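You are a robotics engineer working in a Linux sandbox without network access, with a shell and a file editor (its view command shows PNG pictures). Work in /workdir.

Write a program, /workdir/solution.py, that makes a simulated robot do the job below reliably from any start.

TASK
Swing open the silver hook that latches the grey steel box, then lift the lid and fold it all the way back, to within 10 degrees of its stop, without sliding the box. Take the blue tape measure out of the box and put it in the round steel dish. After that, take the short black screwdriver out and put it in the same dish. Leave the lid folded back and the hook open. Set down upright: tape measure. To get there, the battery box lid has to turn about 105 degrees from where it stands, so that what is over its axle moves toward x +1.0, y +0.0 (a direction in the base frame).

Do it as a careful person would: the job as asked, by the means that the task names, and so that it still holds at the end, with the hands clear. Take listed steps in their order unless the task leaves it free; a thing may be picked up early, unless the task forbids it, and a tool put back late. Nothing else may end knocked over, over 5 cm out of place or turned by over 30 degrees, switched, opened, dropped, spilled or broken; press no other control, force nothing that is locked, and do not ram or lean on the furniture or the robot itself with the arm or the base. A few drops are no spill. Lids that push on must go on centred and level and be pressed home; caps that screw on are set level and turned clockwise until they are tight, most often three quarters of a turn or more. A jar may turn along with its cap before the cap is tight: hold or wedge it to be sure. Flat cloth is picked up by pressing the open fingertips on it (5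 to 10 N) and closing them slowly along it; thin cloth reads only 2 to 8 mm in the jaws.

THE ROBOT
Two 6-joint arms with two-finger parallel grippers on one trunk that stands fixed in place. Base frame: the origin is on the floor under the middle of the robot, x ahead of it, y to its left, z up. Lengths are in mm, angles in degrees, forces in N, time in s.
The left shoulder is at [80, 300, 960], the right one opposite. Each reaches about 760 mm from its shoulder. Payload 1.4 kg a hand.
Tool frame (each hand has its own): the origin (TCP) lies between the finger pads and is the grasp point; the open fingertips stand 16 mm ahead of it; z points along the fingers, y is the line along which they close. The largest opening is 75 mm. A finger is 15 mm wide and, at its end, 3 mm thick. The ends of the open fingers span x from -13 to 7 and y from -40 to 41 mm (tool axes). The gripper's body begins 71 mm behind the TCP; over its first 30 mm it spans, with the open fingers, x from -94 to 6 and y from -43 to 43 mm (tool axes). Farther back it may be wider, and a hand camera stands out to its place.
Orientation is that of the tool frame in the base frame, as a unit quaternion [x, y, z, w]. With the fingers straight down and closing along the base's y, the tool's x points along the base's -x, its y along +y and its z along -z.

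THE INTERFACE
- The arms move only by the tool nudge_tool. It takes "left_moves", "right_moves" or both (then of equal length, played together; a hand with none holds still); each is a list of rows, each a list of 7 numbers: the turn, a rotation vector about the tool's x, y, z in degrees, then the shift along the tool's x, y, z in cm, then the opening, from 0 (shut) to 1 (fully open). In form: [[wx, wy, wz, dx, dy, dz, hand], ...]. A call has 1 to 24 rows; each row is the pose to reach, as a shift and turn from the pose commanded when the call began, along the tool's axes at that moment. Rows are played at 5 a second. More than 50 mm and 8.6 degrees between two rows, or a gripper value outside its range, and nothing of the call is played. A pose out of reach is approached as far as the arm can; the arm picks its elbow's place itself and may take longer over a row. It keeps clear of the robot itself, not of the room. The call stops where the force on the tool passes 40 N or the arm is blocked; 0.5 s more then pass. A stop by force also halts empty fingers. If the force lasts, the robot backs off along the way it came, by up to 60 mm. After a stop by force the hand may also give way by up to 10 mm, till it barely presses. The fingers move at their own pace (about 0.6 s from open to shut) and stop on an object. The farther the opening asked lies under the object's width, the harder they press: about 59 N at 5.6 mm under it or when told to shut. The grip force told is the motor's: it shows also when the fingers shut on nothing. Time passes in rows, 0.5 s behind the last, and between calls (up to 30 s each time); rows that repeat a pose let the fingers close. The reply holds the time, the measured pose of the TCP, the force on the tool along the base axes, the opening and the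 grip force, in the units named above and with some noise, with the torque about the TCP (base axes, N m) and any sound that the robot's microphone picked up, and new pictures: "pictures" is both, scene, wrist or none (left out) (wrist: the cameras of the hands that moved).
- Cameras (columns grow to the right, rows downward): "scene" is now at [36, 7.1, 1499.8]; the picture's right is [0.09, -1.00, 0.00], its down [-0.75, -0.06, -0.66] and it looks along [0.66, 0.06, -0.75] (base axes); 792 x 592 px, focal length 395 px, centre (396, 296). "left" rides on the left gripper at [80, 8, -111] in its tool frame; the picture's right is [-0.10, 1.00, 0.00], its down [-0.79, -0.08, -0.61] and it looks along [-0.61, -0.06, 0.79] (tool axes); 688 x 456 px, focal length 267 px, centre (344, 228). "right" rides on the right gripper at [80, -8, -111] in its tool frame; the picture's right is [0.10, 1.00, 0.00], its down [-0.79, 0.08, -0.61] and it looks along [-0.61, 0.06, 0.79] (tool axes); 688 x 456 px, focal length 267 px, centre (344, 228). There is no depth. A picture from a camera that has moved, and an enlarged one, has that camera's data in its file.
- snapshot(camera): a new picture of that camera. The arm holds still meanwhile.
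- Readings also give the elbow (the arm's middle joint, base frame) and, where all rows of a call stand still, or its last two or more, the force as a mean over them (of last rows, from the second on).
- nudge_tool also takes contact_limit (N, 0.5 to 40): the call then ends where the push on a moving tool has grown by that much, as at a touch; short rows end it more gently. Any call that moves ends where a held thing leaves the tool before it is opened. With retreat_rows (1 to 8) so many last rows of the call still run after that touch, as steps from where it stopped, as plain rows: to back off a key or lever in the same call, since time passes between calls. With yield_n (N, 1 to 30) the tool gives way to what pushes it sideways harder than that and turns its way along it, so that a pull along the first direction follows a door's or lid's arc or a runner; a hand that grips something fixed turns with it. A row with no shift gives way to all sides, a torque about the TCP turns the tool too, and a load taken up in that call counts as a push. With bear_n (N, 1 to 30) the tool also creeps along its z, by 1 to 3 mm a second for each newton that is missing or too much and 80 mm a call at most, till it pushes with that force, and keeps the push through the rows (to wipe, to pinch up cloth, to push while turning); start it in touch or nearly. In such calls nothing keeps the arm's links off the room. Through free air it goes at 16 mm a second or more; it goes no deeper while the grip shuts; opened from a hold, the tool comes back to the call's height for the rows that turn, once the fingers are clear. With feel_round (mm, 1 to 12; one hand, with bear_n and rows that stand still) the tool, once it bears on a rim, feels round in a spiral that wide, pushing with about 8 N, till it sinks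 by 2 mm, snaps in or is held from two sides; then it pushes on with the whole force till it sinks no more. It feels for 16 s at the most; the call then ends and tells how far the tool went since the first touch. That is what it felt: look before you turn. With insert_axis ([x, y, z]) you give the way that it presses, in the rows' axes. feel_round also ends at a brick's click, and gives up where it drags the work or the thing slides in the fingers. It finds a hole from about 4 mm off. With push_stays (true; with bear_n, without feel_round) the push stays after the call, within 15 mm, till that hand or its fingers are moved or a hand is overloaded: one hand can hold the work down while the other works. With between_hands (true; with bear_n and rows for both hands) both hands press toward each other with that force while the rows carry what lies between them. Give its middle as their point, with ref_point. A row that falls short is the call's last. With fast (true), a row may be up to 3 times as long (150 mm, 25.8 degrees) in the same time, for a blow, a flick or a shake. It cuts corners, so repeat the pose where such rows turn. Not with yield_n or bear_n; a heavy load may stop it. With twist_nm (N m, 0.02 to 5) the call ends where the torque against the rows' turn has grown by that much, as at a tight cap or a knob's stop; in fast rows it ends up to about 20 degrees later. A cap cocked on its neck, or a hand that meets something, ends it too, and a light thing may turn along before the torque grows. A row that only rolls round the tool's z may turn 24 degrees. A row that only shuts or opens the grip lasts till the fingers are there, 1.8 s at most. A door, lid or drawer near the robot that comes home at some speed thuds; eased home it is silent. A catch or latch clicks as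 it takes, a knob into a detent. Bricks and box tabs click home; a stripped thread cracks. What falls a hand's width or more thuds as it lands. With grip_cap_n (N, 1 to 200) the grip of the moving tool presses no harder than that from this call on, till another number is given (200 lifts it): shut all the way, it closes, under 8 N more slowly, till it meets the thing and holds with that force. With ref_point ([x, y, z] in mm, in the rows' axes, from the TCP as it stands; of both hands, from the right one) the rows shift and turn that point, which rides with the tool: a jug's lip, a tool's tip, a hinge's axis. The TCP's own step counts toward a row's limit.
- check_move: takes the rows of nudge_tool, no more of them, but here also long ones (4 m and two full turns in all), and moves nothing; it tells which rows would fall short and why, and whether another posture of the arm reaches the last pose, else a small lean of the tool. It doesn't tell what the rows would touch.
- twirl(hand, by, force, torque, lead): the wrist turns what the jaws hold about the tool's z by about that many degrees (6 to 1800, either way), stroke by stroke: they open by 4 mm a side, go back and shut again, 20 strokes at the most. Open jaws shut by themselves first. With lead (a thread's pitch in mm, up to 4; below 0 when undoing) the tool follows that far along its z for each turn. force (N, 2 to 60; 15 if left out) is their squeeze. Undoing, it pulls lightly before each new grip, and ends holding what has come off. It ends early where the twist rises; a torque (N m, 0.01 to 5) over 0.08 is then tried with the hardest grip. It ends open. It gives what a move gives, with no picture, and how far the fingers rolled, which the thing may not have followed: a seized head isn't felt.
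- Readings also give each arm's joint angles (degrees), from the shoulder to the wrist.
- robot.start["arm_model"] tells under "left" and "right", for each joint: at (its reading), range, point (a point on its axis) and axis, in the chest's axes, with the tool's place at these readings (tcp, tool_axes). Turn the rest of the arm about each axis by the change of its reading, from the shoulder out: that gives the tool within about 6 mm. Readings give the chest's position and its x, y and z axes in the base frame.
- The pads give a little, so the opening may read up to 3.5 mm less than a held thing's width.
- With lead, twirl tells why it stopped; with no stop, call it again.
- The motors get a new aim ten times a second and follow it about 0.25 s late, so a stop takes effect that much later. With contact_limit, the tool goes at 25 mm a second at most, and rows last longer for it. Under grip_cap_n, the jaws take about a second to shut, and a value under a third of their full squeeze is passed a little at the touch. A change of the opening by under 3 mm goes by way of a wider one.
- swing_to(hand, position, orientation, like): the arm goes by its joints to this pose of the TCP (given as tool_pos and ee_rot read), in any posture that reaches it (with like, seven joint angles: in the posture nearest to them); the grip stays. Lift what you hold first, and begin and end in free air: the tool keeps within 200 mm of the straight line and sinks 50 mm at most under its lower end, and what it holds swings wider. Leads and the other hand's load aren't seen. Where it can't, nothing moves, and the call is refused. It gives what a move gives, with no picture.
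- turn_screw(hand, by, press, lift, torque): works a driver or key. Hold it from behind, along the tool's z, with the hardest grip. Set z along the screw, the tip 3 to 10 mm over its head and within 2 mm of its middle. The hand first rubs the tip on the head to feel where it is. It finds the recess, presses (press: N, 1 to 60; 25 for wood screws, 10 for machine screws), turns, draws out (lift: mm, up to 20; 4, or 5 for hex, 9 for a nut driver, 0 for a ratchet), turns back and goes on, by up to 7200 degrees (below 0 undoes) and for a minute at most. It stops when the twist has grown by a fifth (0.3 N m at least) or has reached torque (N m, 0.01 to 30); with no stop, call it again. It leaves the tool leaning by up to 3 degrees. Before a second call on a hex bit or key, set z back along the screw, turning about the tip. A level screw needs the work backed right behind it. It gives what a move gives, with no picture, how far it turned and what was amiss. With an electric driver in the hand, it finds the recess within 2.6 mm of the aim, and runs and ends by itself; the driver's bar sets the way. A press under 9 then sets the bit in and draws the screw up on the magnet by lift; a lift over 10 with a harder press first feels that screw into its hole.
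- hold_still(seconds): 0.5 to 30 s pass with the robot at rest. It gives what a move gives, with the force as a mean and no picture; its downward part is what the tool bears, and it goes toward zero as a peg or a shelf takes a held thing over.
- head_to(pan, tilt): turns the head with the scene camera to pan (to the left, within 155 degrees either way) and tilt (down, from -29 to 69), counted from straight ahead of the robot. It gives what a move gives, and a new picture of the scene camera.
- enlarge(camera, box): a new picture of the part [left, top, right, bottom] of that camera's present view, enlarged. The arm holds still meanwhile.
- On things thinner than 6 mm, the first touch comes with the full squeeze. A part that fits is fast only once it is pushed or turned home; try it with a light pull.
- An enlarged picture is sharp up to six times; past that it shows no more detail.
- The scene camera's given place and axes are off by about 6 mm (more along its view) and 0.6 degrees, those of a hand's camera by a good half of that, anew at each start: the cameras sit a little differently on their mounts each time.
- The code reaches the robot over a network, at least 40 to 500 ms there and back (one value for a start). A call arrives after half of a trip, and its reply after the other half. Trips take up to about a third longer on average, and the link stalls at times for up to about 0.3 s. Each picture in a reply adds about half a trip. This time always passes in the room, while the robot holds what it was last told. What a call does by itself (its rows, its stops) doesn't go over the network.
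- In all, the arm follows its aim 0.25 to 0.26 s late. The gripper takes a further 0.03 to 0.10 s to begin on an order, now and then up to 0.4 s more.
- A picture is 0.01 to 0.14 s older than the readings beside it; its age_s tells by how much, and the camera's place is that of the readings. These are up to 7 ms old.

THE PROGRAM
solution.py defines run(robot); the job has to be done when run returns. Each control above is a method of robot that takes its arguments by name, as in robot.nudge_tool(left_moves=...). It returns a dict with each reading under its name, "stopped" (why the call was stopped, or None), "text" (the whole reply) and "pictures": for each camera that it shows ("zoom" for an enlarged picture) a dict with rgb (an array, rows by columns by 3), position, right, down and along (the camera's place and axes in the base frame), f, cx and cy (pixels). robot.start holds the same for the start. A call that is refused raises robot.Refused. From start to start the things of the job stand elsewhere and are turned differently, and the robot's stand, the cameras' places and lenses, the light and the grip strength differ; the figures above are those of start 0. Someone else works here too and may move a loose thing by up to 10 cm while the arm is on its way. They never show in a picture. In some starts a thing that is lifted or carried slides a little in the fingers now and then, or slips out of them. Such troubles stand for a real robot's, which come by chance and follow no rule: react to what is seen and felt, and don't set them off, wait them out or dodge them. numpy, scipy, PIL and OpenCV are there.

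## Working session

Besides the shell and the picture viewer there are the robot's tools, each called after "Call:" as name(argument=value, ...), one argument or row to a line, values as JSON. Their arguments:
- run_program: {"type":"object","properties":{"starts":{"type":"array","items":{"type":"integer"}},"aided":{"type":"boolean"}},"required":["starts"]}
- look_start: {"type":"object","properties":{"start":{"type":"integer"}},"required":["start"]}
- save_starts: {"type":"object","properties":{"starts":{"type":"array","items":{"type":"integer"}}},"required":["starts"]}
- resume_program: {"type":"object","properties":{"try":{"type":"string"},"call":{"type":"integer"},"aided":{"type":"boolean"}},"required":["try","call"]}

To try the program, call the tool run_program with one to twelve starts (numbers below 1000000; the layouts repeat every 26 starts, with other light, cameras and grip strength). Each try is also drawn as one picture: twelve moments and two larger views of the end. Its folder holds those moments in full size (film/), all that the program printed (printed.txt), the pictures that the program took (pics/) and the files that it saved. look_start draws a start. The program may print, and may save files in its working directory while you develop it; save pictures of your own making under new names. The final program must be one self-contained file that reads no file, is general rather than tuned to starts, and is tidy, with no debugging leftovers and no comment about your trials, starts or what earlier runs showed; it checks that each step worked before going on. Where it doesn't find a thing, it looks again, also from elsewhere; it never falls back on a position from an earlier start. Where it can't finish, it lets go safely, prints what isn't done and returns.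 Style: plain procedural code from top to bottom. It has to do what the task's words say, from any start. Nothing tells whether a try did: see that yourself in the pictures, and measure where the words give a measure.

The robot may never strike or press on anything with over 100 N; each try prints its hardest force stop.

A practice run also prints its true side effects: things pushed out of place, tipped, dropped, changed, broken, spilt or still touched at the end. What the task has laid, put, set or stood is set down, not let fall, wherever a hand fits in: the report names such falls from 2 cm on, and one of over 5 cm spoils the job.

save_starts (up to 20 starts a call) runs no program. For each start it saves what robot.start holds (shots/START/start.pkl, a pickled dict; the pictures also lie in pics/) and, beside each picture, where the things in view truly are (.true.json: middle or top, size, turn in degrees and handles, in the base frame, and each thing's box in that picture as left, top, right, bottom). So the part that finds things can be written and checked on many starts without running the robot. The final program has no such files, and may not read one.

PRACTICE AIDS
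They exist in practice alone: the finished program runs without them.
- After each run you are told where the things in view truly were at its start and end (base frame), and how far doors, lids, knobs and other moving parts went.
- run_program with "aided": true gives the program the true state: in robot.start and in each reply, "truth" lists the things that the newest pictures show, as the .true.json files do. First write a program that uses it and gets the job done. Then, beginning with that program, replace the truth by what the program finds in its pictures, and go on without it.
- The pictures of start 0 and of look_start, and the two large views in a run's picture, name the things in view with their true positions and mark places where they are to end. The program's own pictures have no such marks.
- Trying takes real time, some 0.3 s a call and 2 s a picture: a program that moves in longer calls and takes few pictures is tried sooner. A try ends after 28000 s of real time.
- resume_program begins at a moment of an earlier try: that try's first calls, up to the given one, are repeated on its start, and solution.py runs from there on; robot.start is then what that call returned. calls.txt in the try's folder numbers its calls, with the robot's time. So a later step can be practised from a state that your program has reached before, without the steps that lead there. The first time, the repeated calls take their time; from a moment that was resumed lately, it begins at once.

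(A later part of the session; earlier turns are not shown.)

Call:
run_program(
  starts=[1],
  aided=true,
)

```text
start 1: the program ran to its end; ended at 8 s after 7 calls; force stops 0; side effects: none; picture: runs/011_start1/film.png
truly, at the start (base frame, mm): battery box hook middle [401.0, -7.0, 880.0], turned to 0.0 degrees (shut 0.0, open 70.0); battery box lid middle [508.0, 1.0, 904.0], turned to -0.0 degrees (shut 0.0, open 105.0); steel parts dish middle [514.0, -420.0, 781.0], turned -12.0 degrees; sanding block middle [480.0, 350.0, 775.0], turned -90.0 degrees; marker pen middle [668.0, -340.0, 769.0], turned -87.0 degrees; 4 mm hex key middle [680.0, 185.0, 762.0], turned -70.0 degrees; steel battery box middle [510.0, 0.0, 821.0], turned -90.0 degrees; grey propeller middle [722.0, -350.0, 765.0], turned -84.0 degrees; orange propeller middle [782.0, -345.0, 765.0], turned -94.0 degrees; big battery middle [780.0, 420.0, 781.0], turned 148.0 degrees; small battery middle [735.0, 70.0, 778.0], turned 178.0 degrees; cell checker middle [732.0, -60.0, 773.0], turned -82.0 degrees; logger's USB plug middle [807.0, 201.0, 764.0], turned 96.0 degrees; spinner nut middle [752.0, 561.0, 874.0], turned -134.0 degrees; black propeller middle [761.0, 553.0, 874.0], turned -134.0 degrees; motor bell middle [777.0, 537.0, 874.0], turned to 0.0 degrees (shut 0.0, open 360.0)
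truly, at the end (base frame, mm): battery box hook middle [401.0, -7.0, 880.0], turned to 0.0 degrees (shut 0.0, open 70.0); battery box lid middle [508.0, 1.0, 904.0], turned to -0.0 degrees (shut 0.0, open 105.0); dish top [514.0, -420.0, 774.0], turned -12.0 degrees; steel parts dish middle [514.0, -420.0, 781.0], turned -12.0 degrees; sanding block middle [480.0, 350.0, 775.0], turned -90.0 degrees; 4 mm hex key middle [680.0, 185.0, 762.0], turned -70.0 degrees; steel battery box middle [510.0, 0.0, 821.0], turned -90.0 degrees; marker pen middle [668.0, -340.0, 769.0], turned -87.0 degrees; grey propeller middle [722.0, -350.0, 765.0], turned -84.0 degrees; big battery middle [780.0, 420.0, 781.0], turned 148.0 degrees; small battery middle [735.0, 70.0, 778.0], turned 178.0 degrees; logger's USB plug middle [807.0, 201.0, 764.0], turned 96.0 degrees; spinner nut middle [752.0, 561.0, 874.0], turned -134.0 degrees; black propeller middle [761.0, 553.0, 874.0], turned -134.0 degrees; motor bell middle [777.0, 537.0, 874.0], turned to 0.0 degrees (shut 0.0, open 360.0)
truly, parts that move: battery box hook turns from 0 (shut) to 70 (open) degrees: 0 at the start, 0 to 0 on the way, 0 at the end; battery box lid turns from 0 (shut) to 105 (open) degrees: -0 at the start, -0 to -0 on the way, -0 at the end; motor bell turns from 0 (shut) to 360 (open) degrees: 0 at the start, 0 to 0 on the way, 0 at the end
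70.0, 'tilt': 0, 'foot_top_z': [760.0, 764.0], 'handles': [[666.0, 188.0, 762.0]]}, {'name': 'steel battery box', 'centre': [510.0, 0.0, 821.0], 'size': [390.0, 200.0, 123.0], 'yaw': -90.0, 'tilt': 0, 'foot_top_z': [760.0, 883.0]}, {'name': 'marker pen', 'centre': [668.0, -340.0, 769.0], 'size': [135.0, 20.0, 18.0], 'yaw': -87.0, 'tilt': 0, 'foot_top_z': [760.0, 778.0]}, {'name': 'grey propeller', 'centre': [722.0, -350.0, 765.0], 'size': [203.0, 19.0, 9.0], 'yaw': -84.0, 'tilt': 0, 'foot_top_z': [760.0, 769.0]}, {'name': 'big battery', 'centre': [780.0, 420.0, 781.0], 'size': [129.0, 42.0, 24.0], 'yaw': 148.0, 'tilt': 0, 'foot_top_z': [769.0, 793.0]}, {'name': 'small battery', 'centre': [735.0, 70.0, 778.0], 'size': [105.0, 34.0, 24.0], 'yaw': 178.0, 'tilt': 0, 'foot_top_z': [766.0, 790.0]}, {'name': "logger's USB plug", 'centre': [807.0, 201.0, 764.0], 'size': [11.0, 8.0, 27.0], 'yaw': 96.0, 'tilt': 90, 'foot_top_z': [760.0, 768.0]}, {'name': 'spinner nut', 'centre': [752.0, 561.0, 874.0], 'size': [10.0, 10.0, 13.0], 'yaw': -134.0, 'tilt': 90, 'foot_top_z': [870.0, 879.0]}, {'name': 'black propeller', 'centre': [761.0, 553.0, 874.0], 'size': [159.0, 154.0, 9.0], 'yaw': -134.0, 'tilt': 90, 'foot_top_z': [798.0, 951.0]}, {'name': 'motor bell', 'centre': [777.0, 537.0, 874.0], 'moves': 'turns', 'axis': [-0.72, 0.69, 0.0], 'pivot': [791.0, 524.0, 874.0], 'now': 0.0, 'shut_open': [0.0, 360.0]}], 'pictures': {}}
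turn None 5.8 [396.4, -301.5, 1006.4] [-0.3, -13.4, 0.0, 117.3, 34.8, 89.8, -0.2] right joints allow a turn about the tool's z of: [120.0, -120.0] ['stopped', 'text', 'time', "right joints allow a turn about the tool's z of", 'chest position', 'chest axes', 'head pan, tilt', 'truth', 'pictures']
right hand would fall short: row 8, 9, 10, 11 (row 8: joint 4 at its end (1 is at the shoulder); short by 2.0 mm and 5.0 degrees; no clear posture reaches the last pose from here; it does with the tool turned by [0.0, -30.0, 0.0] degrees about the base axes)
turn back None 8.2 [393.8, -300.6, 1006.5] [-0.3, 24.9, 0.0, 68.2, 87.2, 89.7, -0.2] right hand out of reach, approached as far as the arm can: row 8 (row 8: joint 4 at its end (1 is at the shoulder); short by 1.0 mm and 5.0 degrees) | right joints allow a turn about the tool's z of: [120.0, -120.0] ['stopped', 'text', 'time', 'right hand out of reach, approached as far as the arm can', "right joints allow a turn about the tool's z of", 'chest position', 'chest axes', 'head pan, tilt', 'truth', 'pictures']
```

```bash
cd /workdir/dev; wc -l p*.py devwrap.py; cat p0_head.py p1_arm.py p6_move.py
```

```text
   95 p0_head.py
   92 p1_arm.py
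  174 p2_vis.py
   85 p3_box.py
  168 p4_world.py
   76 p50_scene.py
  170 p55_things.py
  117 p6_move.py
  122 p7_look.py
  203 p80_box.py
  168 p86_plan.py
  205 p88_carry.py
   22 p9_run.py
  137 devwrap.py
 1834 total
"""Unlatch and open the steel box, then move the tape measure and the screwdriver to the dish.

Lengths are in mm and angles in degrees. The box frame has its origin on the floor under the
middle of the box; u runs from the front to the hinges, v to the left and z up.
"""
import cv2
import numpy as np
from scipy import ndimage
from scipy.spatial.transform import Rotation

TABLE = 760.0
RIM = 883.0
LID_TOP = 908.0
HINGE = np.array([102.0, 0.0, 884.0])
HOOK_PIVOT = np.array([-106.0, 0.0, 855.0])
LID_STOP = 105.0
LID_TIPPED = 90.0
HOOK_STOP = 70.0
UP = np.array([0.0, 0.0, 1.0])
SIDE = {"left": 1.0, "right": -1.0}
OTHER = {"left": "right", "right": "left"}
RANDOM = np.random.default_rng(0)


class GiveUp(Exception):
    """A step cannot be finished."""


# ---------------------------------------------------------------- geometry

def frame(rotation=None, origin=(0, 0, 0)):
    T = np.eye(4)
    if rotation is not None:
        T[:3, :3] = rotation
    T[:3, 3] = origin
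    return T


def spin(vector):
    """Rotation matrix of a rotation vector in degrees."""
    return Rotation.from_rotvec(np.asarray(vector, float), degrees=True).as_matrix()


def spin_of(matrix):
    return Rotation.from_matrix(matrix).as_rotvec(degrees=True)


def turn_about(point, vector):
    R = spin(vector)
    return frame(R, point - R @ point)


def apply(T, points):
    return np.asarray(points, float) @ T[:3, :3].T + T[:3, 3]


def inv(T):
    return frame(T[:3, :3].T, -T[:3, :3].T @ T[:3, 3])


def norm(vectors):
    return np.linalg.norm(vectors, axis=-1)


def unit(vectors):
    vectors = np.asarray(vectors, float)
    return vectors / (norm(vectors)[..., None] + 1e-12)


def wrap(angle, period=360.0):
    return (angle + period / 2) % period - period / 2


def flat_frame(x, y, yaw, z=0.0):
    return frame(spin([0, 0, yaw]), (x, y, z))


def frames(rotations, origins):
    shape = np.broadcast_shapes(rotations.shape[:-2], np.shape(origins)[:-1])
    T = np.zeros(shape + (4, 4))
    T[..., :3, :3], T[..., :3, 3], T[..., 3, 3] = rotations, origins, 1
    return T


def combinations(*ranges):
    return np.stack(np.meshgrid(*ranges, indexing="ij"), axis=-1).reshape(-1, len(ranges)).astype(float)


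def lid_frame(angle):
    return turn_about(HINGE, [0, angle, 0])


def hook_frame(angle):
    return turn_about(HOOK_PIVOT, [angle, 0, 0])


# ---------------------------------------------------------------- the arms' kinematics and shape

BASE_Y, BASE_X, SHOULDER_R, SHOULDER_Z = 300.0, 60.0, 20.0, 960.0
UPPER_ARM, FOREARM, FOREARM_BEND, WRIST_LINK = 264.0, np.hypot(245.0, 60.0), np.arctan2(60.0, 245.0), 74.0
WRIST_IN_TOOL = np.array([-44.0, 0.0, -166.3])
JOINT_LOW = np.array([-148.0, -88.0, 2.0, -88.0, 2.0, -118.0])
JOINT_HIGH = np.array([173.0, 118.0, 175.0, 88.0, 178.0, 118.0])


def arm_chain(hand, joints):
    """Shoulder, elbow, wrist pitch joint and wrist centre, and the tool's pose, for rows of joint angles."""
    q = np.radians(np.asarray(joints, float))
    side = SIDE[hand]
    heading = -side * q[..., 0]
    zero = np.zeros_like(heading)
    out = np.stack([np.cos(heading), np.sin(heading), zero], axis=-1)
    across = np.stack([-np.sin(heading), np.cos(heading), zero], axis=-1)

    def leaning(angle):
        return np.sin(angle)[..., None] * out + np.cos(angle)[..., None] * UP

    shoulder = np.array([BASE_X, side * BASE_Y, SHOULDER_Z]) + SHOULDER_R * out
    elbow = shoulder + UPPER_ARM * leaning(q[..., 1])
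    pitch_joint = elbow + FOREARM * leaning(q[..., 1] + q[..., 2] - FOREARM_BEND)
    pitch = q[..., 1] + q[..., 2] + q[..., 3]
    wrist = pitch_joint + WRIST_LINK * leaning(pitch)
    yaw, roll = (side * (q[..., 4] - np.pi / 2))[..., None], (-side * q[..., 5])[..., None]
    z = np.cos(yaw) * leaning(pitch) + np.sin(yaw) * across
    x = leaning(pitch + np.pi / 2)
    x = np.cos(roll) * x + np.sin(roll) * np.cross(z, x)
    T = np.zeros(heading.shape + (4, 4))
    T[..., :3, :3] = np.stack([x, np.cross(z, x), z], axis=-1)
    T[..., :3, 3] = wrist - T[..., :3, :3] @ WRIST_IN_TOOL
    T[..., 3, 3] = 1
    return np.stack([shoulder, elbow, pitch_joint, wrist], axis=-2), T


def tool_at(hand, joints):
    return arm_chain(hand, joints)[1]


def joints_for(hand, T):
    """Joint angles for tool poses (elbow up), and how many degrees they keep from the nearest limit."""
    side = SIDE[hand]
    x, z = T[..., :3, 0], T[..., :3, 2]
    wrist = T[..., :3, 3] + T[..., :3, :3] @ WRIST_IN_TOOL - (BASE_X, side * BASE_Y, SHOULDER_Z)
    heading = np.arctan2(wrist[..., 1], wrist[..., 0])
    zero = np.zeros_like(heading)
    out = np.stack([np.cos(heading), np.sin(heading), zero], axis=-1)
    across = np.stack([-np.sin(heading), np.cos(heading), zero], axis=-1)
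    pitch = wrap(np.arctan2((z * out).sum(axis=-1), z[..., 2]) - 2.0, 2 * np.pi) + 2.0
    yaw = np.arcsin(np.clip((z * across).sum(axis=-1), -1, 1))
    level_x = np.cos(pitch)[..., None] * out - np.sin(pitch)[..., None] * UP
    roll = np.arctan2((x * np.cross(z, level_x)).sum(axis=-1), (x * level_x).sum(axis=-1))
    r = np.hypot(wrist[..., 0], wrist[..., 1]) - SHOULDER_R - WRIST_LINK * np.sin(pitch)
    h = wrist[..., 2] - WRIST_LINK * np.cos(pitch)
    cosine = (r * r + h * h - UPPER_ARM ** 2 - FOREARM ** 2) / (2 * UPPER_ARM * FOREARM)
    bend = np.arccos(np.clip(cosine, -1, 1))
    lift = np.arctan2(r, h) - np.arctan2(FOREARM * np.sin(bend), UPPER_ARM + FOREARM * np.cos(bend))
    elbow = bend + FOREARM_BEND
    q = np.degrees(np.stack([-side * heading, lift, elbow, pitch - lift - elbow, side * yaw + np.pi / 2, -side * roll], axis=-1))
    room = np.minimum(q - JOINT_LOW, JOINT_HIGH - q).min(axis=-1)
    room = np.minimum(room, np.where(cosine < 1, np.degrees(bend) - 12, -12 - 100 * (cosine - 1)))
    room = np.minimum(room, 70 - np.degrees(np.abs(yaw)))
    return q, np.minimum(room, (np.hypot(wrist[..., 0], wrist[..., 1]) - 90) / 3)


# Cuts through a finger: z, its far end in x, and its thickness.
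FINGER_CUTS = [(16, -9, 3), (0, -21, 5), (-13, -35, 7), (-30, -58, 15), (-38, -92, 19), (-47, -92, 22), (-68, -92, 24)]


def corners_of(low, high):
    return np.array([(x, y, z) for x in (low[0], high[0]) for y in (low[1], high[1]) for z in (low[2], high[2])], float)


def hand_pieces(opening):
    """Convex pieces of the gripper in its tool frame."""
    pieces = [corners_of((-94, -44, -90), (7, 44, -60)), corners_of((-74, -30, -200), (-14, 30, -90))]
    for side in (1, -1):
        cuts = [[(x, side * (opening / 2 + y), z) for x in (far, 7) for y in (0, thick)] for z, far, thick in FINGER_CUTS]
        pieces += [np.array(a + b, float) for a, b in zip(cuts, cuts[1:])]
    return pieces


def camera_mount(hand):
    """The nominal pose of a hand's camera in its tool frame."""
    side = SIDE[hand]
    right, along = np.array([-0.0976 * side, 0.9952, 0.0]), np.array([-0.6091, -0.0597 * side, 0.7909])
    axes = Rotation.from_matrix(np.array([right, np.cross(along, right), along]).T).as_matrix()
    return frame(axes, (80.4, 7.9 * side, -110.7))


# ---------------------------------------------------------------- moving the arms

FULL_OPENING = 75.0
PARKED = np.array([-120.0, 8.0, 80.0, 78.0, 90.0, 0.0])
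JOINT_PLAY = np.array([0.2, 0.2, 0.35, 0.35, 0.25, 0.25])


def take_in(rig, reply):
    """Keeps the newest readings."""
    for hand in SIDE:
        if hand + "_tool_pos" in reply:
            rig["read"][hand] = frame(Rotation.from_quat(reply[hand + "_ee_rot"]).as_matrix(), reply[hand + "_tool_pos"])
            rig["width"][hand] = float(reply[hand + "_grip_width"])
            rig["force"][hand] = np.array(reply[hand + "_ft_force"], float)
            rig["world"]["joints"][hand] = np.delete(np.array(reply[hand + "_joint angles"], float), 2)
    return reply


def true_pose(rig, hand):
    """Where the tool is, with the error of the readings that its camera last showed taken out."""
    return nudged(rig["read"][hand], rig["bias"][hand])


def as_read(rig, hand, T):
    return nudged(T, -rig["bias"][hand])


def between(a, b, shares):
    turn = spin_of(b[:3, :3] @ a[:3, :3].T)
    return [frame(spin(turn * s) @ a[:3, :3], a[:3, 3] + s * (b[:3, 3] - a[:3, 3])) for s in shares]


def shifted(T, shift):
    return frame(T[:3, :3], T[:3, 3] + shift)


def play(rig, hand, poses, step=25.0, opening=None, **options):
    """Commands the tool through poses (as the readings count them). Returns the last reply."""
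    if opening is not None:
        rig["opening"][hand] = opening
    rows, last = [], rig["command"][hand]
    for pose in poses:
        count = max(1, norm(pose[:3, 3] - last[:3, 3]) / step, norm(spin_of(pose[:3, :3] @ last[:3, :3].T)) / min(7.5, 2 + step / 4))
        rows += between(last, pose, np.arange(1, np.ceil(count) + 1) / np.ceil(count))
        last = pose
    for first in range(0, len(rows), 22):
        part = rows[first:first + 22]
        steps = [inv(rig["command"][hand]) @ pose for pose in part]
        moves = [[*spin_of(D[:3, :3]).tolist(), *(D[:3, 3] / 10).tolist(), rig["opening"][hand] / FULL_OPENING] for D in steps]
        reply = take_in(rig, rig["robot"].nudge_tool(**{hand + "_moves": moves}, pictures="none", **options))
        rig["command"][hand] = part[-1]
        if reply["stopped"]:
            rig["command"][hand] = rig["read"][hand]
            break
    return reply


def lag_of(rig, hand):
    """How far the soft arm stands from its command."""
    return rig["read"][hand][:3, 3] - rig["command"][hand][:3, 3]


def glide(rig, hand, poses, step=15.0, **options):
    """Moves the true tool through poses."""
    return play(rig, hand, [as_read(rig, hand, T) for T in poses], step, **options)


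def set_fingers(rig, hand, opening, rows=3, **options):
    return play(rig, hand, [rig["command"][hand]] * rows, opening=opening, **options)


def settle(rig, hand, T, tolerance=2.0):
    """Works the joints through their friction till the true tool is at T. Only in free air."""
    goal = as_read(rig, hand, T)
    wanted = joints_for(hand, goal)[0]
    for _ in range(5):
        if norm(goal[:3, 3] - rig["read"][hand][:3, 3]) < tolerance:
            return
        now, commanded = joints_for(hand, rig["read"][hand])[0], joints_for(hand, rig["command"][hand])[0]
        way = np.sign(wanted - now)
        lead = np.clip(way * (commanded - now), JOINT_PLAY, 4 * JOINT_PLAY)
        play(rig, hand, [tool_at(hand, np.where(np.abs(wanted - now) > 0.08, wanted + way * lead, commanded))])


def travel(rig, hand, T, step=35.0):
    """Takes the tool to T along a path on which the arm and its load keep clear of everything known."""
    balls = hand_balls(hand, max(rig["opening"][hand], rig["width"][hand]))
    if rig["held"][hand]:
        name, held = rig["held"][hand]
        balls = np.vstack([balls, moved_balls(held, THING_BALLS[name])])
    goal = joints_for(hand, as_read(rig, hand, T))[0]
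    for attempt in range(3):
        start = joints_for(hand, rig["read"][hand])[0]
        path = free_path(rig["world"], hand, start, goal, balls, 28.0 - 6 * attempt)
        if path is None:
            continue
        tools = np.concatenate([tool_at(hand, joint_line(a, b, 0.5)[1:]) for a, b in zip(path, path[1:])])
        poses = [rig["command"][hand]]
        for pose, following in zip(tools, tools[1:]):
            D = inv(poses[-1]) @ following
            if norm(D[:3, 3]) > step or norm(spin_of(D[:3, :3])) > min(7.5, 2 + step / 4):
                poses.append(pose)
        return play(rig, hand, poses[1:] + [tools[-1]], step)
    raise GiveUp(f"the {hand} arm has no free path")


def park(rig, hand):
    """Folds an arm out to its side, clear of the work and of the head's view."""
    if np.abs(rig["world"]["joints"][hand] - PARKED).max() > 5:
        travel(rig, hand, nudged(tool_at(hand, PARKED), rig["bias"][hand]), step=45)


def tool_axes(heading, tilt, roll):
    """Fingers that lean from straight down toward a heading, and are then rolled about themselves."""
    angles = np.stack(np.broadcast_arrays(heading, 180.0 - np.asarray(tilt), roll), axis=-1)
    return Rotation.from_euler("ZYZ", angles.reshape(-1, 3), degrees=True).as_matrix().reshape(angles.shape + (3,))
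```

```bash
cd /workdir/dev; cat p7_look.py p80_box.py devwrap.py
```

```text
# ---------------------------------------------------------------- looking

def head_view(rig, box=None):
    """A new picture from the head, whole or enlarged, with the robot's own parts marked."""
    if box is None:
        view = make_view(rig["robot"].snapshot(camera="scene")["pictures"]["scene"])
    else:
        view = make_view(rig["robot"].enlarge(camera="scene", box=[int(b) for b in box])["pictures"]["zoom"])
    view["pose"] = view["pose"] @ rig["head_error"]
    hide_robot(view, rig["world"], rig["width"])
    return view


def face(rig, point):
    """Turns the head to a point and returns its picture."""
    way = np.asarray(point) - (0, 0, 1500)
    pan, tilt = np.degrees(np.arctan2(way[1], way[0])), np.degrees(np.arctan2(-way[2], norm(way[:2]) - 30))
    reply = take_in(rig, rig["robot"].head_to(pan=float(np.clip(pan, -150, 150)), tilt=float(np.clip(tilt, 0, 68))))
    view = make_view(reply["pictures"]["scene"])
    view["pose"] = view["pose"] @ rig["head_error"]
    hide_robot(view, rig["world"], rig["width"])
    return view


def frame_round(view, points):
    """The part of a picture that holds some points, in the picture's own proportions."""
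    size = np.array(view["hidden"].shape[::-1], float)
    pix = project(view, points)
    half = size / 2 * np.clip(((pix.max(axis=0) - pix.min(axis=0)) / size).max(), 0.2, 1.0)
    middle = np.clip((pix.max(axis=0) + pix.min(axis=0)) / 2, half, size - half)
    return np.r_[middle - half, middle + half]


def view_of(rig, low, high):
    """Turns the head to a block of the box frame and returns an enlarged picture of it."""
    corners = apply(rig["world"]["box"], corners_of(low, high))
    return head_view(rig, frame_round(face(rig, corners.mean(axis=0)), corners))


def hand_view(rig, hand):
    """A new picture from a hand, with the gripper marked and the camera at its best known pose."""
    view = make_view(rig["robot"].snapshot(camera=hand)["pictures"][hand])
    rig["read"][hand] = view["pose"] @ inv(camera_mount(hand))
    view["pose"] = true_pose(rig, hand) @ rig["mount"][hand]
    hide(view, [apply(true_pose(rig, hand), piece) for piece in hand_pieces(rig["width"][hand])], 3)
    if rig["held"][hand]:
        name, held = rig["held"][hand]
        hide(view, [apply(true_pose(rig, hand) @ held, corners_of(*block)) for block in THING_BLOCKS[name]], 4)
    return view


def calibrate_camera(rig, hand, picture):
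    """Finds how a hand's camera sits on its mount from the fingers in its picture."""
    edges = finger_edges(rig["width"][hand])
    x, share, _, _ = fit_edges(make_view(picture), lambda x, _: (moved(inv(nudged(camera_mount(hand), x)), edges), True),
                               np.zeros(6), [0.35, 0.35, 0.35, 2.8, 1.8, 2.8], search=3)
    if share > rig["mount_share"][hand]:
        rig["mount"][hand], rig["mount_share"][hand] = nudged(camera_mount(hand), x), share


def locate_hand(rig, hand, view, doubt=1.0):
    """Corrects a hand's readings, and the pose of its view, by the box's edges. Tells whether they were found."""
    world = rig["world"]
    edges, blocks = box_edges(world["lid"]), box_blocks(world["lid"])
    read, mount, to_box = rig["read"][hand], rig["mount"][hand], inv(world["box"])

    def model(x, with_visibility):
        camera = to_box @ nudged(read, x) @ mount
        return moved(inv(camera), edges), with_visibility and ~shaded(camera[:3, 3], edges[:, :3], blocks)

    for widen in (1.0, 1.0, 1.6):
        x, share, count, errors = fit_edges(view, model, rig["bias"][hand], np.repeat([3.0, 7.0], 3) * doubt * widen)
        if share > 0.72 and count > 40:
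            rig["bias"][hand] = x
            view["pose"] = true_pose(rig, hand) @ mount
            return errors[:3].max() < 1
    return False


def locate_dish(rig, hand, view, box_seen):
    """Finds the dish in a hand's view. Where the box isn't seen, the dish also corrects the hand's lean and height."""
    world, edges = rig["world"], dish_edges()
    doubt = np.array([2.5, 2.5, 0.1, 0.1, 0.1, 6]) * (0.25 if box_seen else 1)

    def model(x, with_visibility):
        camera = nudged(rig["read"][hand], x[2:]) @ rig["mount"][hand]
        placed = moved(frame(None, (*x[:2], 0)), edges)
        return moved(inv(camera), placed), with_visibility and unshaded(dict(world, dish=x[:2]), camera[:3, 3], placed[:, :3])

    for guess in [world["dish"]] + dish_guesses(view, world["dish"], 130):
        x, share, count, _ = fit_edges(view, model, np.r_[guess, rig["bias"][hand]], np.r_[6, 6, doubt])
        if share > 0.7 and count > 35:
            world["dish"], rig["bias"][hand] = x[:2], x[2:]
            view["pose"] = true_pose(rig, hand) @ rig["mount"][hand]
            return True
    return False


def see_again(world, view, name):
    """The pose of a thing at or near the place where it was, or None."""
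    last = world["things"][name]
    pose, sure = fit_thing(world, view, name, lambda d: nudged(last, np.r_[0, 0, d[0], d[1:]]), [6, 4, 4, 1])
    if sure > 0.72 and colours_fit(world, view, name, pose):
        return resting(world, pose)
    return find_thing(world, view, name, apply(inv(world["box"]), last[:3, 3])[:2], (120, 120))


def hook_angle(world, view):
    """The hook's angle in a picture, or None if it isn't clear to see."""
    to_camera, edges = inv(view["pose"]) @ world["box"], hook_edges()
    eye = inv(to_camera)[:3, 3]
    view = coarser(view, 1.8 * norm(eye - HOOK_PIVOT))

    def model(x, with_visibility):
        turned = moved(frame(None, x[1:]) @ hook_frame(x[0]), edges)
        blocks = box_blocks(world["lid"]) + [(frame(None, x[1:]) @ hook_frame(x[0]), *part) for part in HOOK_PARTS]
        return moved(to_camera, turned), with_visibility and ~shaded(eye, turned[:, :3], blocks)

    fits = [fit_edges(view, model, [guess, 0, 0, 0], [4, 0.7, 0.7, 0.7], search=1) for guess in range(0, 80, 10)]
    x, share, count, _ = max(fits, key=lambda fit: fit[1] * min(fit[2], 50))
    return x[0] if share > 0.6 and count > 30 else None

# ---------------------------------------------------------------- the box

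def raise_arms(rig):
    """Lifts both hands straight up, then swings the arms out of the head's view."""
    for hand in SIDE:
        T = rig["command"][hand]
        play(rig, hand, [shifted(T, UP * max(0.0, 1010 - T[2, 3]))], opening=FULL_OPENING)
        now = joints_for(hand, rig["command"][hand])[0]
        play(rig, hand, list(tool_at(hand, joint_line(now, PARKED, 5)[1:])), 45)


def locate_box(rig, pan):
    """Finds the shut box from the head, turning the head if need be."""
    for turn in (0, -45, 45, -90, 90):
        aim = np.radians(pan + turn)
        fits = find_box(face(rig, (560 * np.cos(aim), 560 * np.sin(aim), 850)))
        if fits[0][2] < 0.72:
            continue
        place = fits[0][0]
        view = face(rig, (place[0], place[1], 850))
        view = head_view(rig, frame_round(view, apply(flat_frame(*place), corners_of((-135, -215, TABLE), (120, 215, 920)))))
        fits = [fit_box_from_head(view, place + (0, 0, flip)) for flip in (0, 180)]
        place, camera, share, _ = max(fits, key=lambda fit: (fit[2] - 0.5) * fit[3])
        if share > 0.7:
            rig["world"]["box"] = flat_frame(*place)
            rig["head_error"] = inv(view["pose"]) @ camera
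            return
    raise GiveUp("the box was not found")


def view_of_box(rig):
    return view_of(rig, (-135, -215, TABLE), (180, 215, 1000))


def plan_hook(world, hand):
    """A sweep of the shut fingertips that pushes the hook's tab round to its stop."""
    box = world["box"]
    options = combinations(range(-60, 61, 10), range(45, 96, 10), range(-20, 61, 20))
    rotations = tool_axes(*options.T)
    tips = finger_points(0, 2.0)
    tips = np.einsum("nij,kj->nki", rotations, tips[tips[:, 2] > -25])
    depth = -113.0 - tips[..., 0].max(axis=1)
    tips[..., 0] += depth[:, None]
    engaged = tips[..., 0] > -120.5
    angles = np.arange(-15.0, HOOK_STOP + 6, 5)
    origins = np.zeros((len(options), len(angles), 3))
    for k, angle in enumerate(angles):
        turn = hook_frame(np.clip(angle, 0, HOOK_STOP))
        normal = turn[:3, 1]
        lead = np.where(engaged, tips @ normal, 1e3)
        weight = np.exp(-(lead - lead.min(axis=1, keepdims=True)) / 1.5)
        touch = (tips * weight[..., None]).sum(axis=1) / weight.sum(axis=1)[:, None]
        touch += normal * (lead.min(axis=1) - touch @ normal)[:, None]
        origins[:, k] = apply(turn, (0, -8.3, 886.0)) - normal * 0.5 * (angle - np.clip(angle, 0, HOOK_STOP)) - touch
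    origins[..., 0] = depth[:, None]
    tools = box @ frames(rotations[:, None], origins)
    room = joints_for(hand, tools)[1].min(axis=1)
    usable = room > 4
    if not usable.any():
        return None
    options, tools, room = options[usable], tools[usable], room[usable]
    balls = hand_balls(hand, 0)
    gap = np.min([clearance(world, hand, tools[:, k], balls[balls[:, 2] < -10], ("hook",)) for k in (0, 9, -1)], axis=0)
    score = np.minimum(gap, 18) + np.minimum(room, 20) / 2 - np.abs(options - (0, 70, 20)) @ (0.15, 0.15, 0.04)
    best = np.argmax(np.where(gap > 7, score, -1e3))
    return {"hand": hand, "score": score[best], "poses": tools[best], "option": options[best]} if gap[best] > 7 else None


def front_look(world, hand, point, near):
    """A pose from which the hand's camera sees much of the box's front round a point, as like the pose near as can be."""
    options = combinations(range(-60, 61, 10), range(20, 61, 10), range(-40, 41, 20), (45, 70), (0, 30))
    tools = world["box"] @ frames(tool_axes(*options[:, :3].T), point + np.c_[-options[:, 3], 0 * options[:, 3], options[:, 4]])
    usable = joints_for(hand, tools)[1] > 6
    options, tools = options[usable], tools[usable]
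    gap = clearance(world, hand, tools, hand_balls(hand, FULL_OPENING))
    unlike = norm(spin_of(tools[:, :3, :3] @ near[:3, :3].T))
    score = np.minimum(gap, 30) - np.abs(options - (0, 40, 0, 45, 0)) @ (0.15, 0.3, 0.1, 0.1, 0.1) - 0.1 * unlike
    if not len(score) or gap[np.argmax(score)] < 15:
        raise GiveUp("the box's front is out of reach")
    return tools[np.argmax(score)]


def look_at_front(rig, hand, point, near):
    """Takes the hand before the box's front and finds its true pose there."""
    set_fingers(rig, hand, FULL_OPENING, 1)
    for shift in ((0, 0, 0), (-10, 40, 10), (-10, -40, 10)):
        travel(rig, hand, front_look(rig["world"], hand, np.add(point, shift), near))
        view = hand_view(rig, hand)
        if locate_hand(rig, hand, view):
            return view
    raise GiveUp("the hand's camera does not find the box")


def come_up_to(rig, hand, pose):
    """Brings the shut fingertips to a pose at the box's front, checking their place by the camera on the way."""
    back = -rig["world"]["box"][:3, 0]
    set_fingers(rig, hand, 0)
    travel(rig, hand, shifted(pose, 45 * back))
    glide(rig, hand, [shifted(pose, 24 * back)])
    locate_hand(rig, hand, hand_view(rig, hand), 0.5)
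    settle(rig, hand, shifted(pose, 24 * back))
    glide(rig, hand, [pose], 8)
    settle(rig, hand, pose)


def open_hook(rig):
    world = rig["world"]
    plan = best_plan([plan_hook(world, hand) for hand in SIDE])
    if plan is None:
        raise GiveUp("the hook is out of reach")
    hand, poses = plan["hand"], plan["poses"]
    look_at_front(rig, hand, (-124, -10, 880), poses[0])
    for attempt in range(4):
        come_up_to(rig, hand, poses[0])
        glide(rig, hand, poses[1:-4], 8)
        lag = np.zeros(3)
        for pose in poses[-4:]:
            lag = np.clip(lag + 0.7 * (pose[:3, 3] - true_pose(rig, hand)[:3, 3]), -12, 12)
            glide(rig, hand, [shifted(pose, lag)], 8)
        glide(rig, hand, [poses[-7], shifted(poses[-7], -45 * world["box"][:3, 0])], 10)
        angle = hook_angle(world, look_at_front(rig, hand, (-124, -20, 875), poses[0]))
        if angle is None:
            park(rig, hand)
            angle = hook_angle(world, view_of_box(rig))
        world["hook"] = np.clip(angle or 0.0, 0, HOOK_STOP)
        if world["hook"] > HOOK_STOP - 5 - 4 * attempt:
            return
    raise GiveUp("the hook does not stay open")


def lid_poses(world, options, angles):
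    """Poses at which the shut fingertips lie under the lid's lip, for each option and each angle of the lid."""
    share = np.clip(angles / LID_TIPPED, 0, 1)
    heading, tilt = (options[:, k:k + 1] + (options[:, k + 3:k + 4] - options[:, k:k + 1]) * share for k in (0, 1))
    axes = tool_axes(heading, tilt, options[:, 2:3])
    lids = np.array([lid_frame(angle) for angle in angles])
    on_lid = lids[:, :3, :3].transpose(0, 2, 1) @ axes
    ends = np.array([(x, side * thick, z) for z, far, thick in FINGER_CUTS[:2] for x in (far, 7) for side in (1, -1)], float)
    u, z = on_lid[..., 0, :] @ ends.T, on_lid[..., 2, :] @ ends.T
    origins = np.stack([-106.5 - u[..., :4].max(axis=-1), 95 - 16 * on_lid[..., 1, 2], 899 - z.max(axis=-1)], axis=-1)
    return world["box"] @ lids @ frames(on_lid, origins)


def plan_lid(world, hand):
    """An arc of the shut fingertips that lifts the lid by its lip and takes it past its balance."""
    options = combinations(range(-60, 61, 10), range(55, 96, 10), (-110, -90, -70, -50, 50, 70, 90, 110), range(-60, 61, 15), range(65, 111, 15))
    options = options[joints_for(hand, lid_poses(world, options, np.zeros(1)))[1][:, 0] > 3]
    angles = np.linspace(0, LID_TIPPED, 6)
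    tools = lid_poses(world, options, angles)
    room = joints_for(hand, tools)[1].min(axis=1)
    slope = np.degrees(np.arccos(np.abs(tools[:, 0, 2, 1]).clip(0, 1)))
    bounds = np.where(room > 3, 0.6 * (np.minimum(room, 15) - 15), -np.inf) - 0.008 * slope ** 2
    bounds -= np.abs(options[:, [0, 3, 4]] - (0, 0, 95)) @ (0.1, 0.04, 0.04)
    balls = hand_balls(hand, 0)

    def rate(batch):
        gaps = [clearance(dict(world, lid=angle), hand, tools[batch, k], balls[balls[:, 2] < -25]) for k, angle in enumerate(angles)]
        return gap_score(np.min(gaps, axis=0), 3, 14)

    best, score = best_of(bounds, rate)
    return None if best is None else {"hand": hand, "score": score, "option": options[best]}


def lid_is_back(rig):
    """Looks whether the lid is at its stop or shut, and where the box now stands."""
    world, view = rig["world"], view_of_box(rig)
    place = np.r_[world["box"][:2, 3], spin_of(world["box"][:3, :3])[2]]
    fits = {angle: fit_box_from_head(view, place, angle, 0.3) for angle in (0.0, LID_STOP)}
    world["lid"] = max(fits, key=lambda angle: fits[angle][2])
    place, camera, share, _ = fits[world["lid"]]
    if share < 0.65:
        raise GiveUp("the box no longer looks as it should")
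    world["box"] = flat_frame(*place)
    rig["head_error"] = rig["head_error"] @ inv(view["pose"]) @ camera
    return world["lid"] == LID_STOP


def open_lid(rig):
    world = rig["world"]
    plan = best_plan([plan_lid(dict(world, joints={hand: PARKED for hand in SIDE}), hand) for hand in SIDE])
    if plan is None:
        raise GiveUp("the lid is out of reach")
    hand = plan["hand"]
    park(rig, OTHER[hand])
    for attempt in range(3):
        poses = lid_poses(world, plan["option"][None], np.linspace(0, LID_TIPPED, 37))[0]
        look_at_front(rig, hand, (-124, 95, 890), poses[0])
        come_up_to(rig, hand, shifted(poses[0], -6 * UP))
        outward = 0.0
        for part in np.array_split(poses, 7):
            spokes = unit(np.cross(np.cross(world["box"][:3, 1], part[:, :3, 3] - apply(world["box"], HINGE)), world["box"][:3, 1]))
            reply = glide(rig, hand, [shifted(pose, outward * spoke) for pose, spoke in zip(part, spokes)], 11)
            if reply["stopped"] or norm(lag_of(rig, hand)) > 48:
                glide(rig, hand, [poses[0]], 11)
                break
            outward = np.clip(outward + 0.8 * (part[-1, :3, 3] - true_pose(rig, hand)[:3, 3]) @ spokes[-1], -8, 8)
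        glide(rig, hand, [true_pose(rig, hand) @ frame(None, (0, 0, -30))])
        world["lid"] = LID_STOP
        park(rig, hand)
        if lid_is_back(rig):
            return
    raise GiveUp("the lid does not open")


# ---------------------------------------------------------------- DEV ONLY
import time as _time, pickle as _pickle
np.set_printoptions(precision=1, suppress=True, linewidth=200)
_run, _play, _fit = run, play, fit_edges
_S = {"n": 0, "log": [], "t0": _time.process_time(), "fits": []}


class _Spy:
    def __init__(self, robot):
        self._r = robot
    def __getattr__(self, name):
        a = getattr(self._r, name)
        if name in ("start", "Refused") or not callable(a):
            return a
        def call(**kw):
            _S["n"] += 1
            r = a(**kw)
            if "time" in r: _S["t"] = r["time"]
            if r.get("truth") and r.get("pictures"):
                _S["truth"] = r["truth"]
                _truth(r["truth"])
            for line in r.get("text", "").split("\n"):
                if not line.startswith(("left_", "right_", "time", "chest", "head pan")) and any(w in line.lower() for w in ("sound", "thud", "click", "hear", "micro", "left the", "slid", "stop")): _say("TEXT", line[:200])
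            if r.get("stopped"): _say("TEXT STOP", name, repr(r["stopped"]), " | ".join(l for l in r["text"].split("\n") if not l.startswith(("left_", "right_", "time", "chest", "head pan")))[:500])
            return r
        return call


def _pose(B, P):
    if P is None: return None
    S = inv(B) @ P
    return np.r_[S[:3, 3], np.degrees(np.arctan2(S[1, 0], S[0, 0]))]


def _truth(T):
    T = {t["name"]: t for t in T}
    if "battery box hook" in T:
        h = T["battery box hook"]; a = np.array(h["axis"]); p = np.array(h["pivot"]) + 106 * a
        _S["B"] = flat_frame(p[0], p[1], np.degrees(np.arctan2(a[1], a[0])))
    if "B" not in _S: return
    out = {}
    for n, t in T.items():
        if n in ("tape measure", "stubby screwdriver", "steel parts dish"):
            out[n[:4]] = "%s tilt %s" % (_pose(_S["B"], flat_frame(t["centre"][0], t["centre"][1], t["yaw"], t["foot_top_z"][0])).round().astype(int).tolist(), t["tilt"])
        elif "battery box" in n and "now" in t: out[n[-4:]] = t["now"]
    out["box"] = _pose(np.eye(4), _S["B"]).round()[[0, 1, 3]].tolist()
    new = {k: v for k, v in out.items() if _S.setdefault("last", {}).get(k) != v}
    _S["last"].update(out)
    if new: _say("    TRUTH", new)


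def _say(*a):
    with open("log.txt", "a") as f:
        print("[%d %.0fs]" % (_S["n"], _S.get("t", 0)), *a, file=f)


def play(rig, hand, poses, step=25.0, opening=None, **options):
    import sys
    _S["rig"] = rig
    q0 = rig["world"]["joints"][hand]
    r = _play(rig, hand, poses, step, opening, **options)
    f = sys._getframe(1)
    who = f.f_code.co_name + "<" + f.f_back.f_code.co_name
    B = rig["world"]["box"] if rig["world"]["box"] is not None else np.eye(4)
    err = (rig["read"][hand][:3, 3] - poses[-1][:3, 3]) @ B[:3, :3]
    _say(who, hand[0], "at", apply(inv(B), true_pose(rig, hand)[:3, 3]), "lag", err, "F", rig["force"][hand] @ B[:3, :3], "w", rig["width"][hand], r[hand + "_gripper_force"], r["stopped"] or "")
    _S["log"].append((hand, who, q0, joints_for(hand, poses[-1])[0], joints_for(hand, rig["read"][hand])[0]))
    return r


def fit_edges(view, model, mean, sigma, search=2):
    import sys
    out = _fit(view, model, mean, sigma, search)
    f = sys._getframe(1)
    while f.f_code.co_name.startswith("<"): f = f.f_back
    if f.f_code.co_name not in ("hook_angle", "fit_thing", "fit_box_from_head", "find_dish"):
        _say("  fit", f.f_code.co_name, out[0], "share %.2f n %d" % out[1:3], "se", out[3])
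    return out


def _traced(name, show):
    import sys
    g = sys._getframe(0).f_globals
    if name not in g: return
    fn = g[name]
    def call(*a, **k):
        t = _time.process_time()
        out = fn(*a, **k)
        _say("  " + name, show(out, a), "cpu %.1f" % (_time.process_time() - t))
        return out
    g[name] = call


def _plan(p, a):
    return None if p is None else {k: (np.round(v, 1).tolist() if not isinstance(v, str) else v) for k, v in p.items() if k in ("hand", "score", "option", "gap", "room", "note")} | {"rest": p.get("rests") is not None}


_traced("hook_angle", lambda o, a: o)
_traced("fit_box_from_head", lambda o, a: (o[0], round(o[2], 2), o[3], a[2:]))
_traced("find_thing", lambda o, a: (a[2], _pose(a[0]["box"], o)))
_traced("see_again", lambda o, a: (a[2], _pose(a[0]["box"], o)))
_traced("fit_thing", lambda o, a: (a[2][:4], _pose(a[0]["box"], o[0]), round(o[1], 2)))
_traced("find_dish", lambda o, a: o is not None and apply(inv(a[0]["box"]), (*o, 0)))
_traced("locate_dish", lambda o, a: (o, apply(inv(a[0]["world"]["box"]), (*a[0]["world"]["dish"], 0))))
_traced("lower_to_rest", lambda o, a: (o, "planned", _pose(a[0]["world"]["box"], a[2])))
_traced("pick_up", lambda o, a: (o, a[1]))
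_traced("free_path", lambda o, a: o and len(o))
for _n in [n for n in list(globals()) if n.startswith("plan_")]:
    _traced(_n, _plan)
for _n in ("hand_view", "head_view", "face"):
    def _keep(o, a):
        rig = a[0]
        _S["fits"].append((_S["n"], o["pose"], {k: v for k, v in rig["world"].items()}, dict(rig["bias"]), dict(rig["mount"]), dict(rig["read"]), dict(rig["width"]), rig["head_error"], _S.get("truth")))
        _S["fits"][-1] = _pickle.loads(_pickle.dumps(_S["fits"][-1]))
        return ""
    _traced(_n, _keep)


_bsd = best_set_down


def best_set_down(*a):
    import sys
    o = _bsd(*a)
    if sys._getframe(1).f_code.co_name == "set_down":
        _say("  best_set_down", _plan(o, a), o and _pose(a[0]["box"], o["spot"]))
    return o


def run(robot):
    try:
        _run(_Spy(robot))
    finally:
        _say("end cpu %.0f" % (_time.process_time() - _S["t0"]))
        _pickle.dump({"log": _S["log"], "views": _S["fits"]}, open("dev.pkl", "wb"))
```

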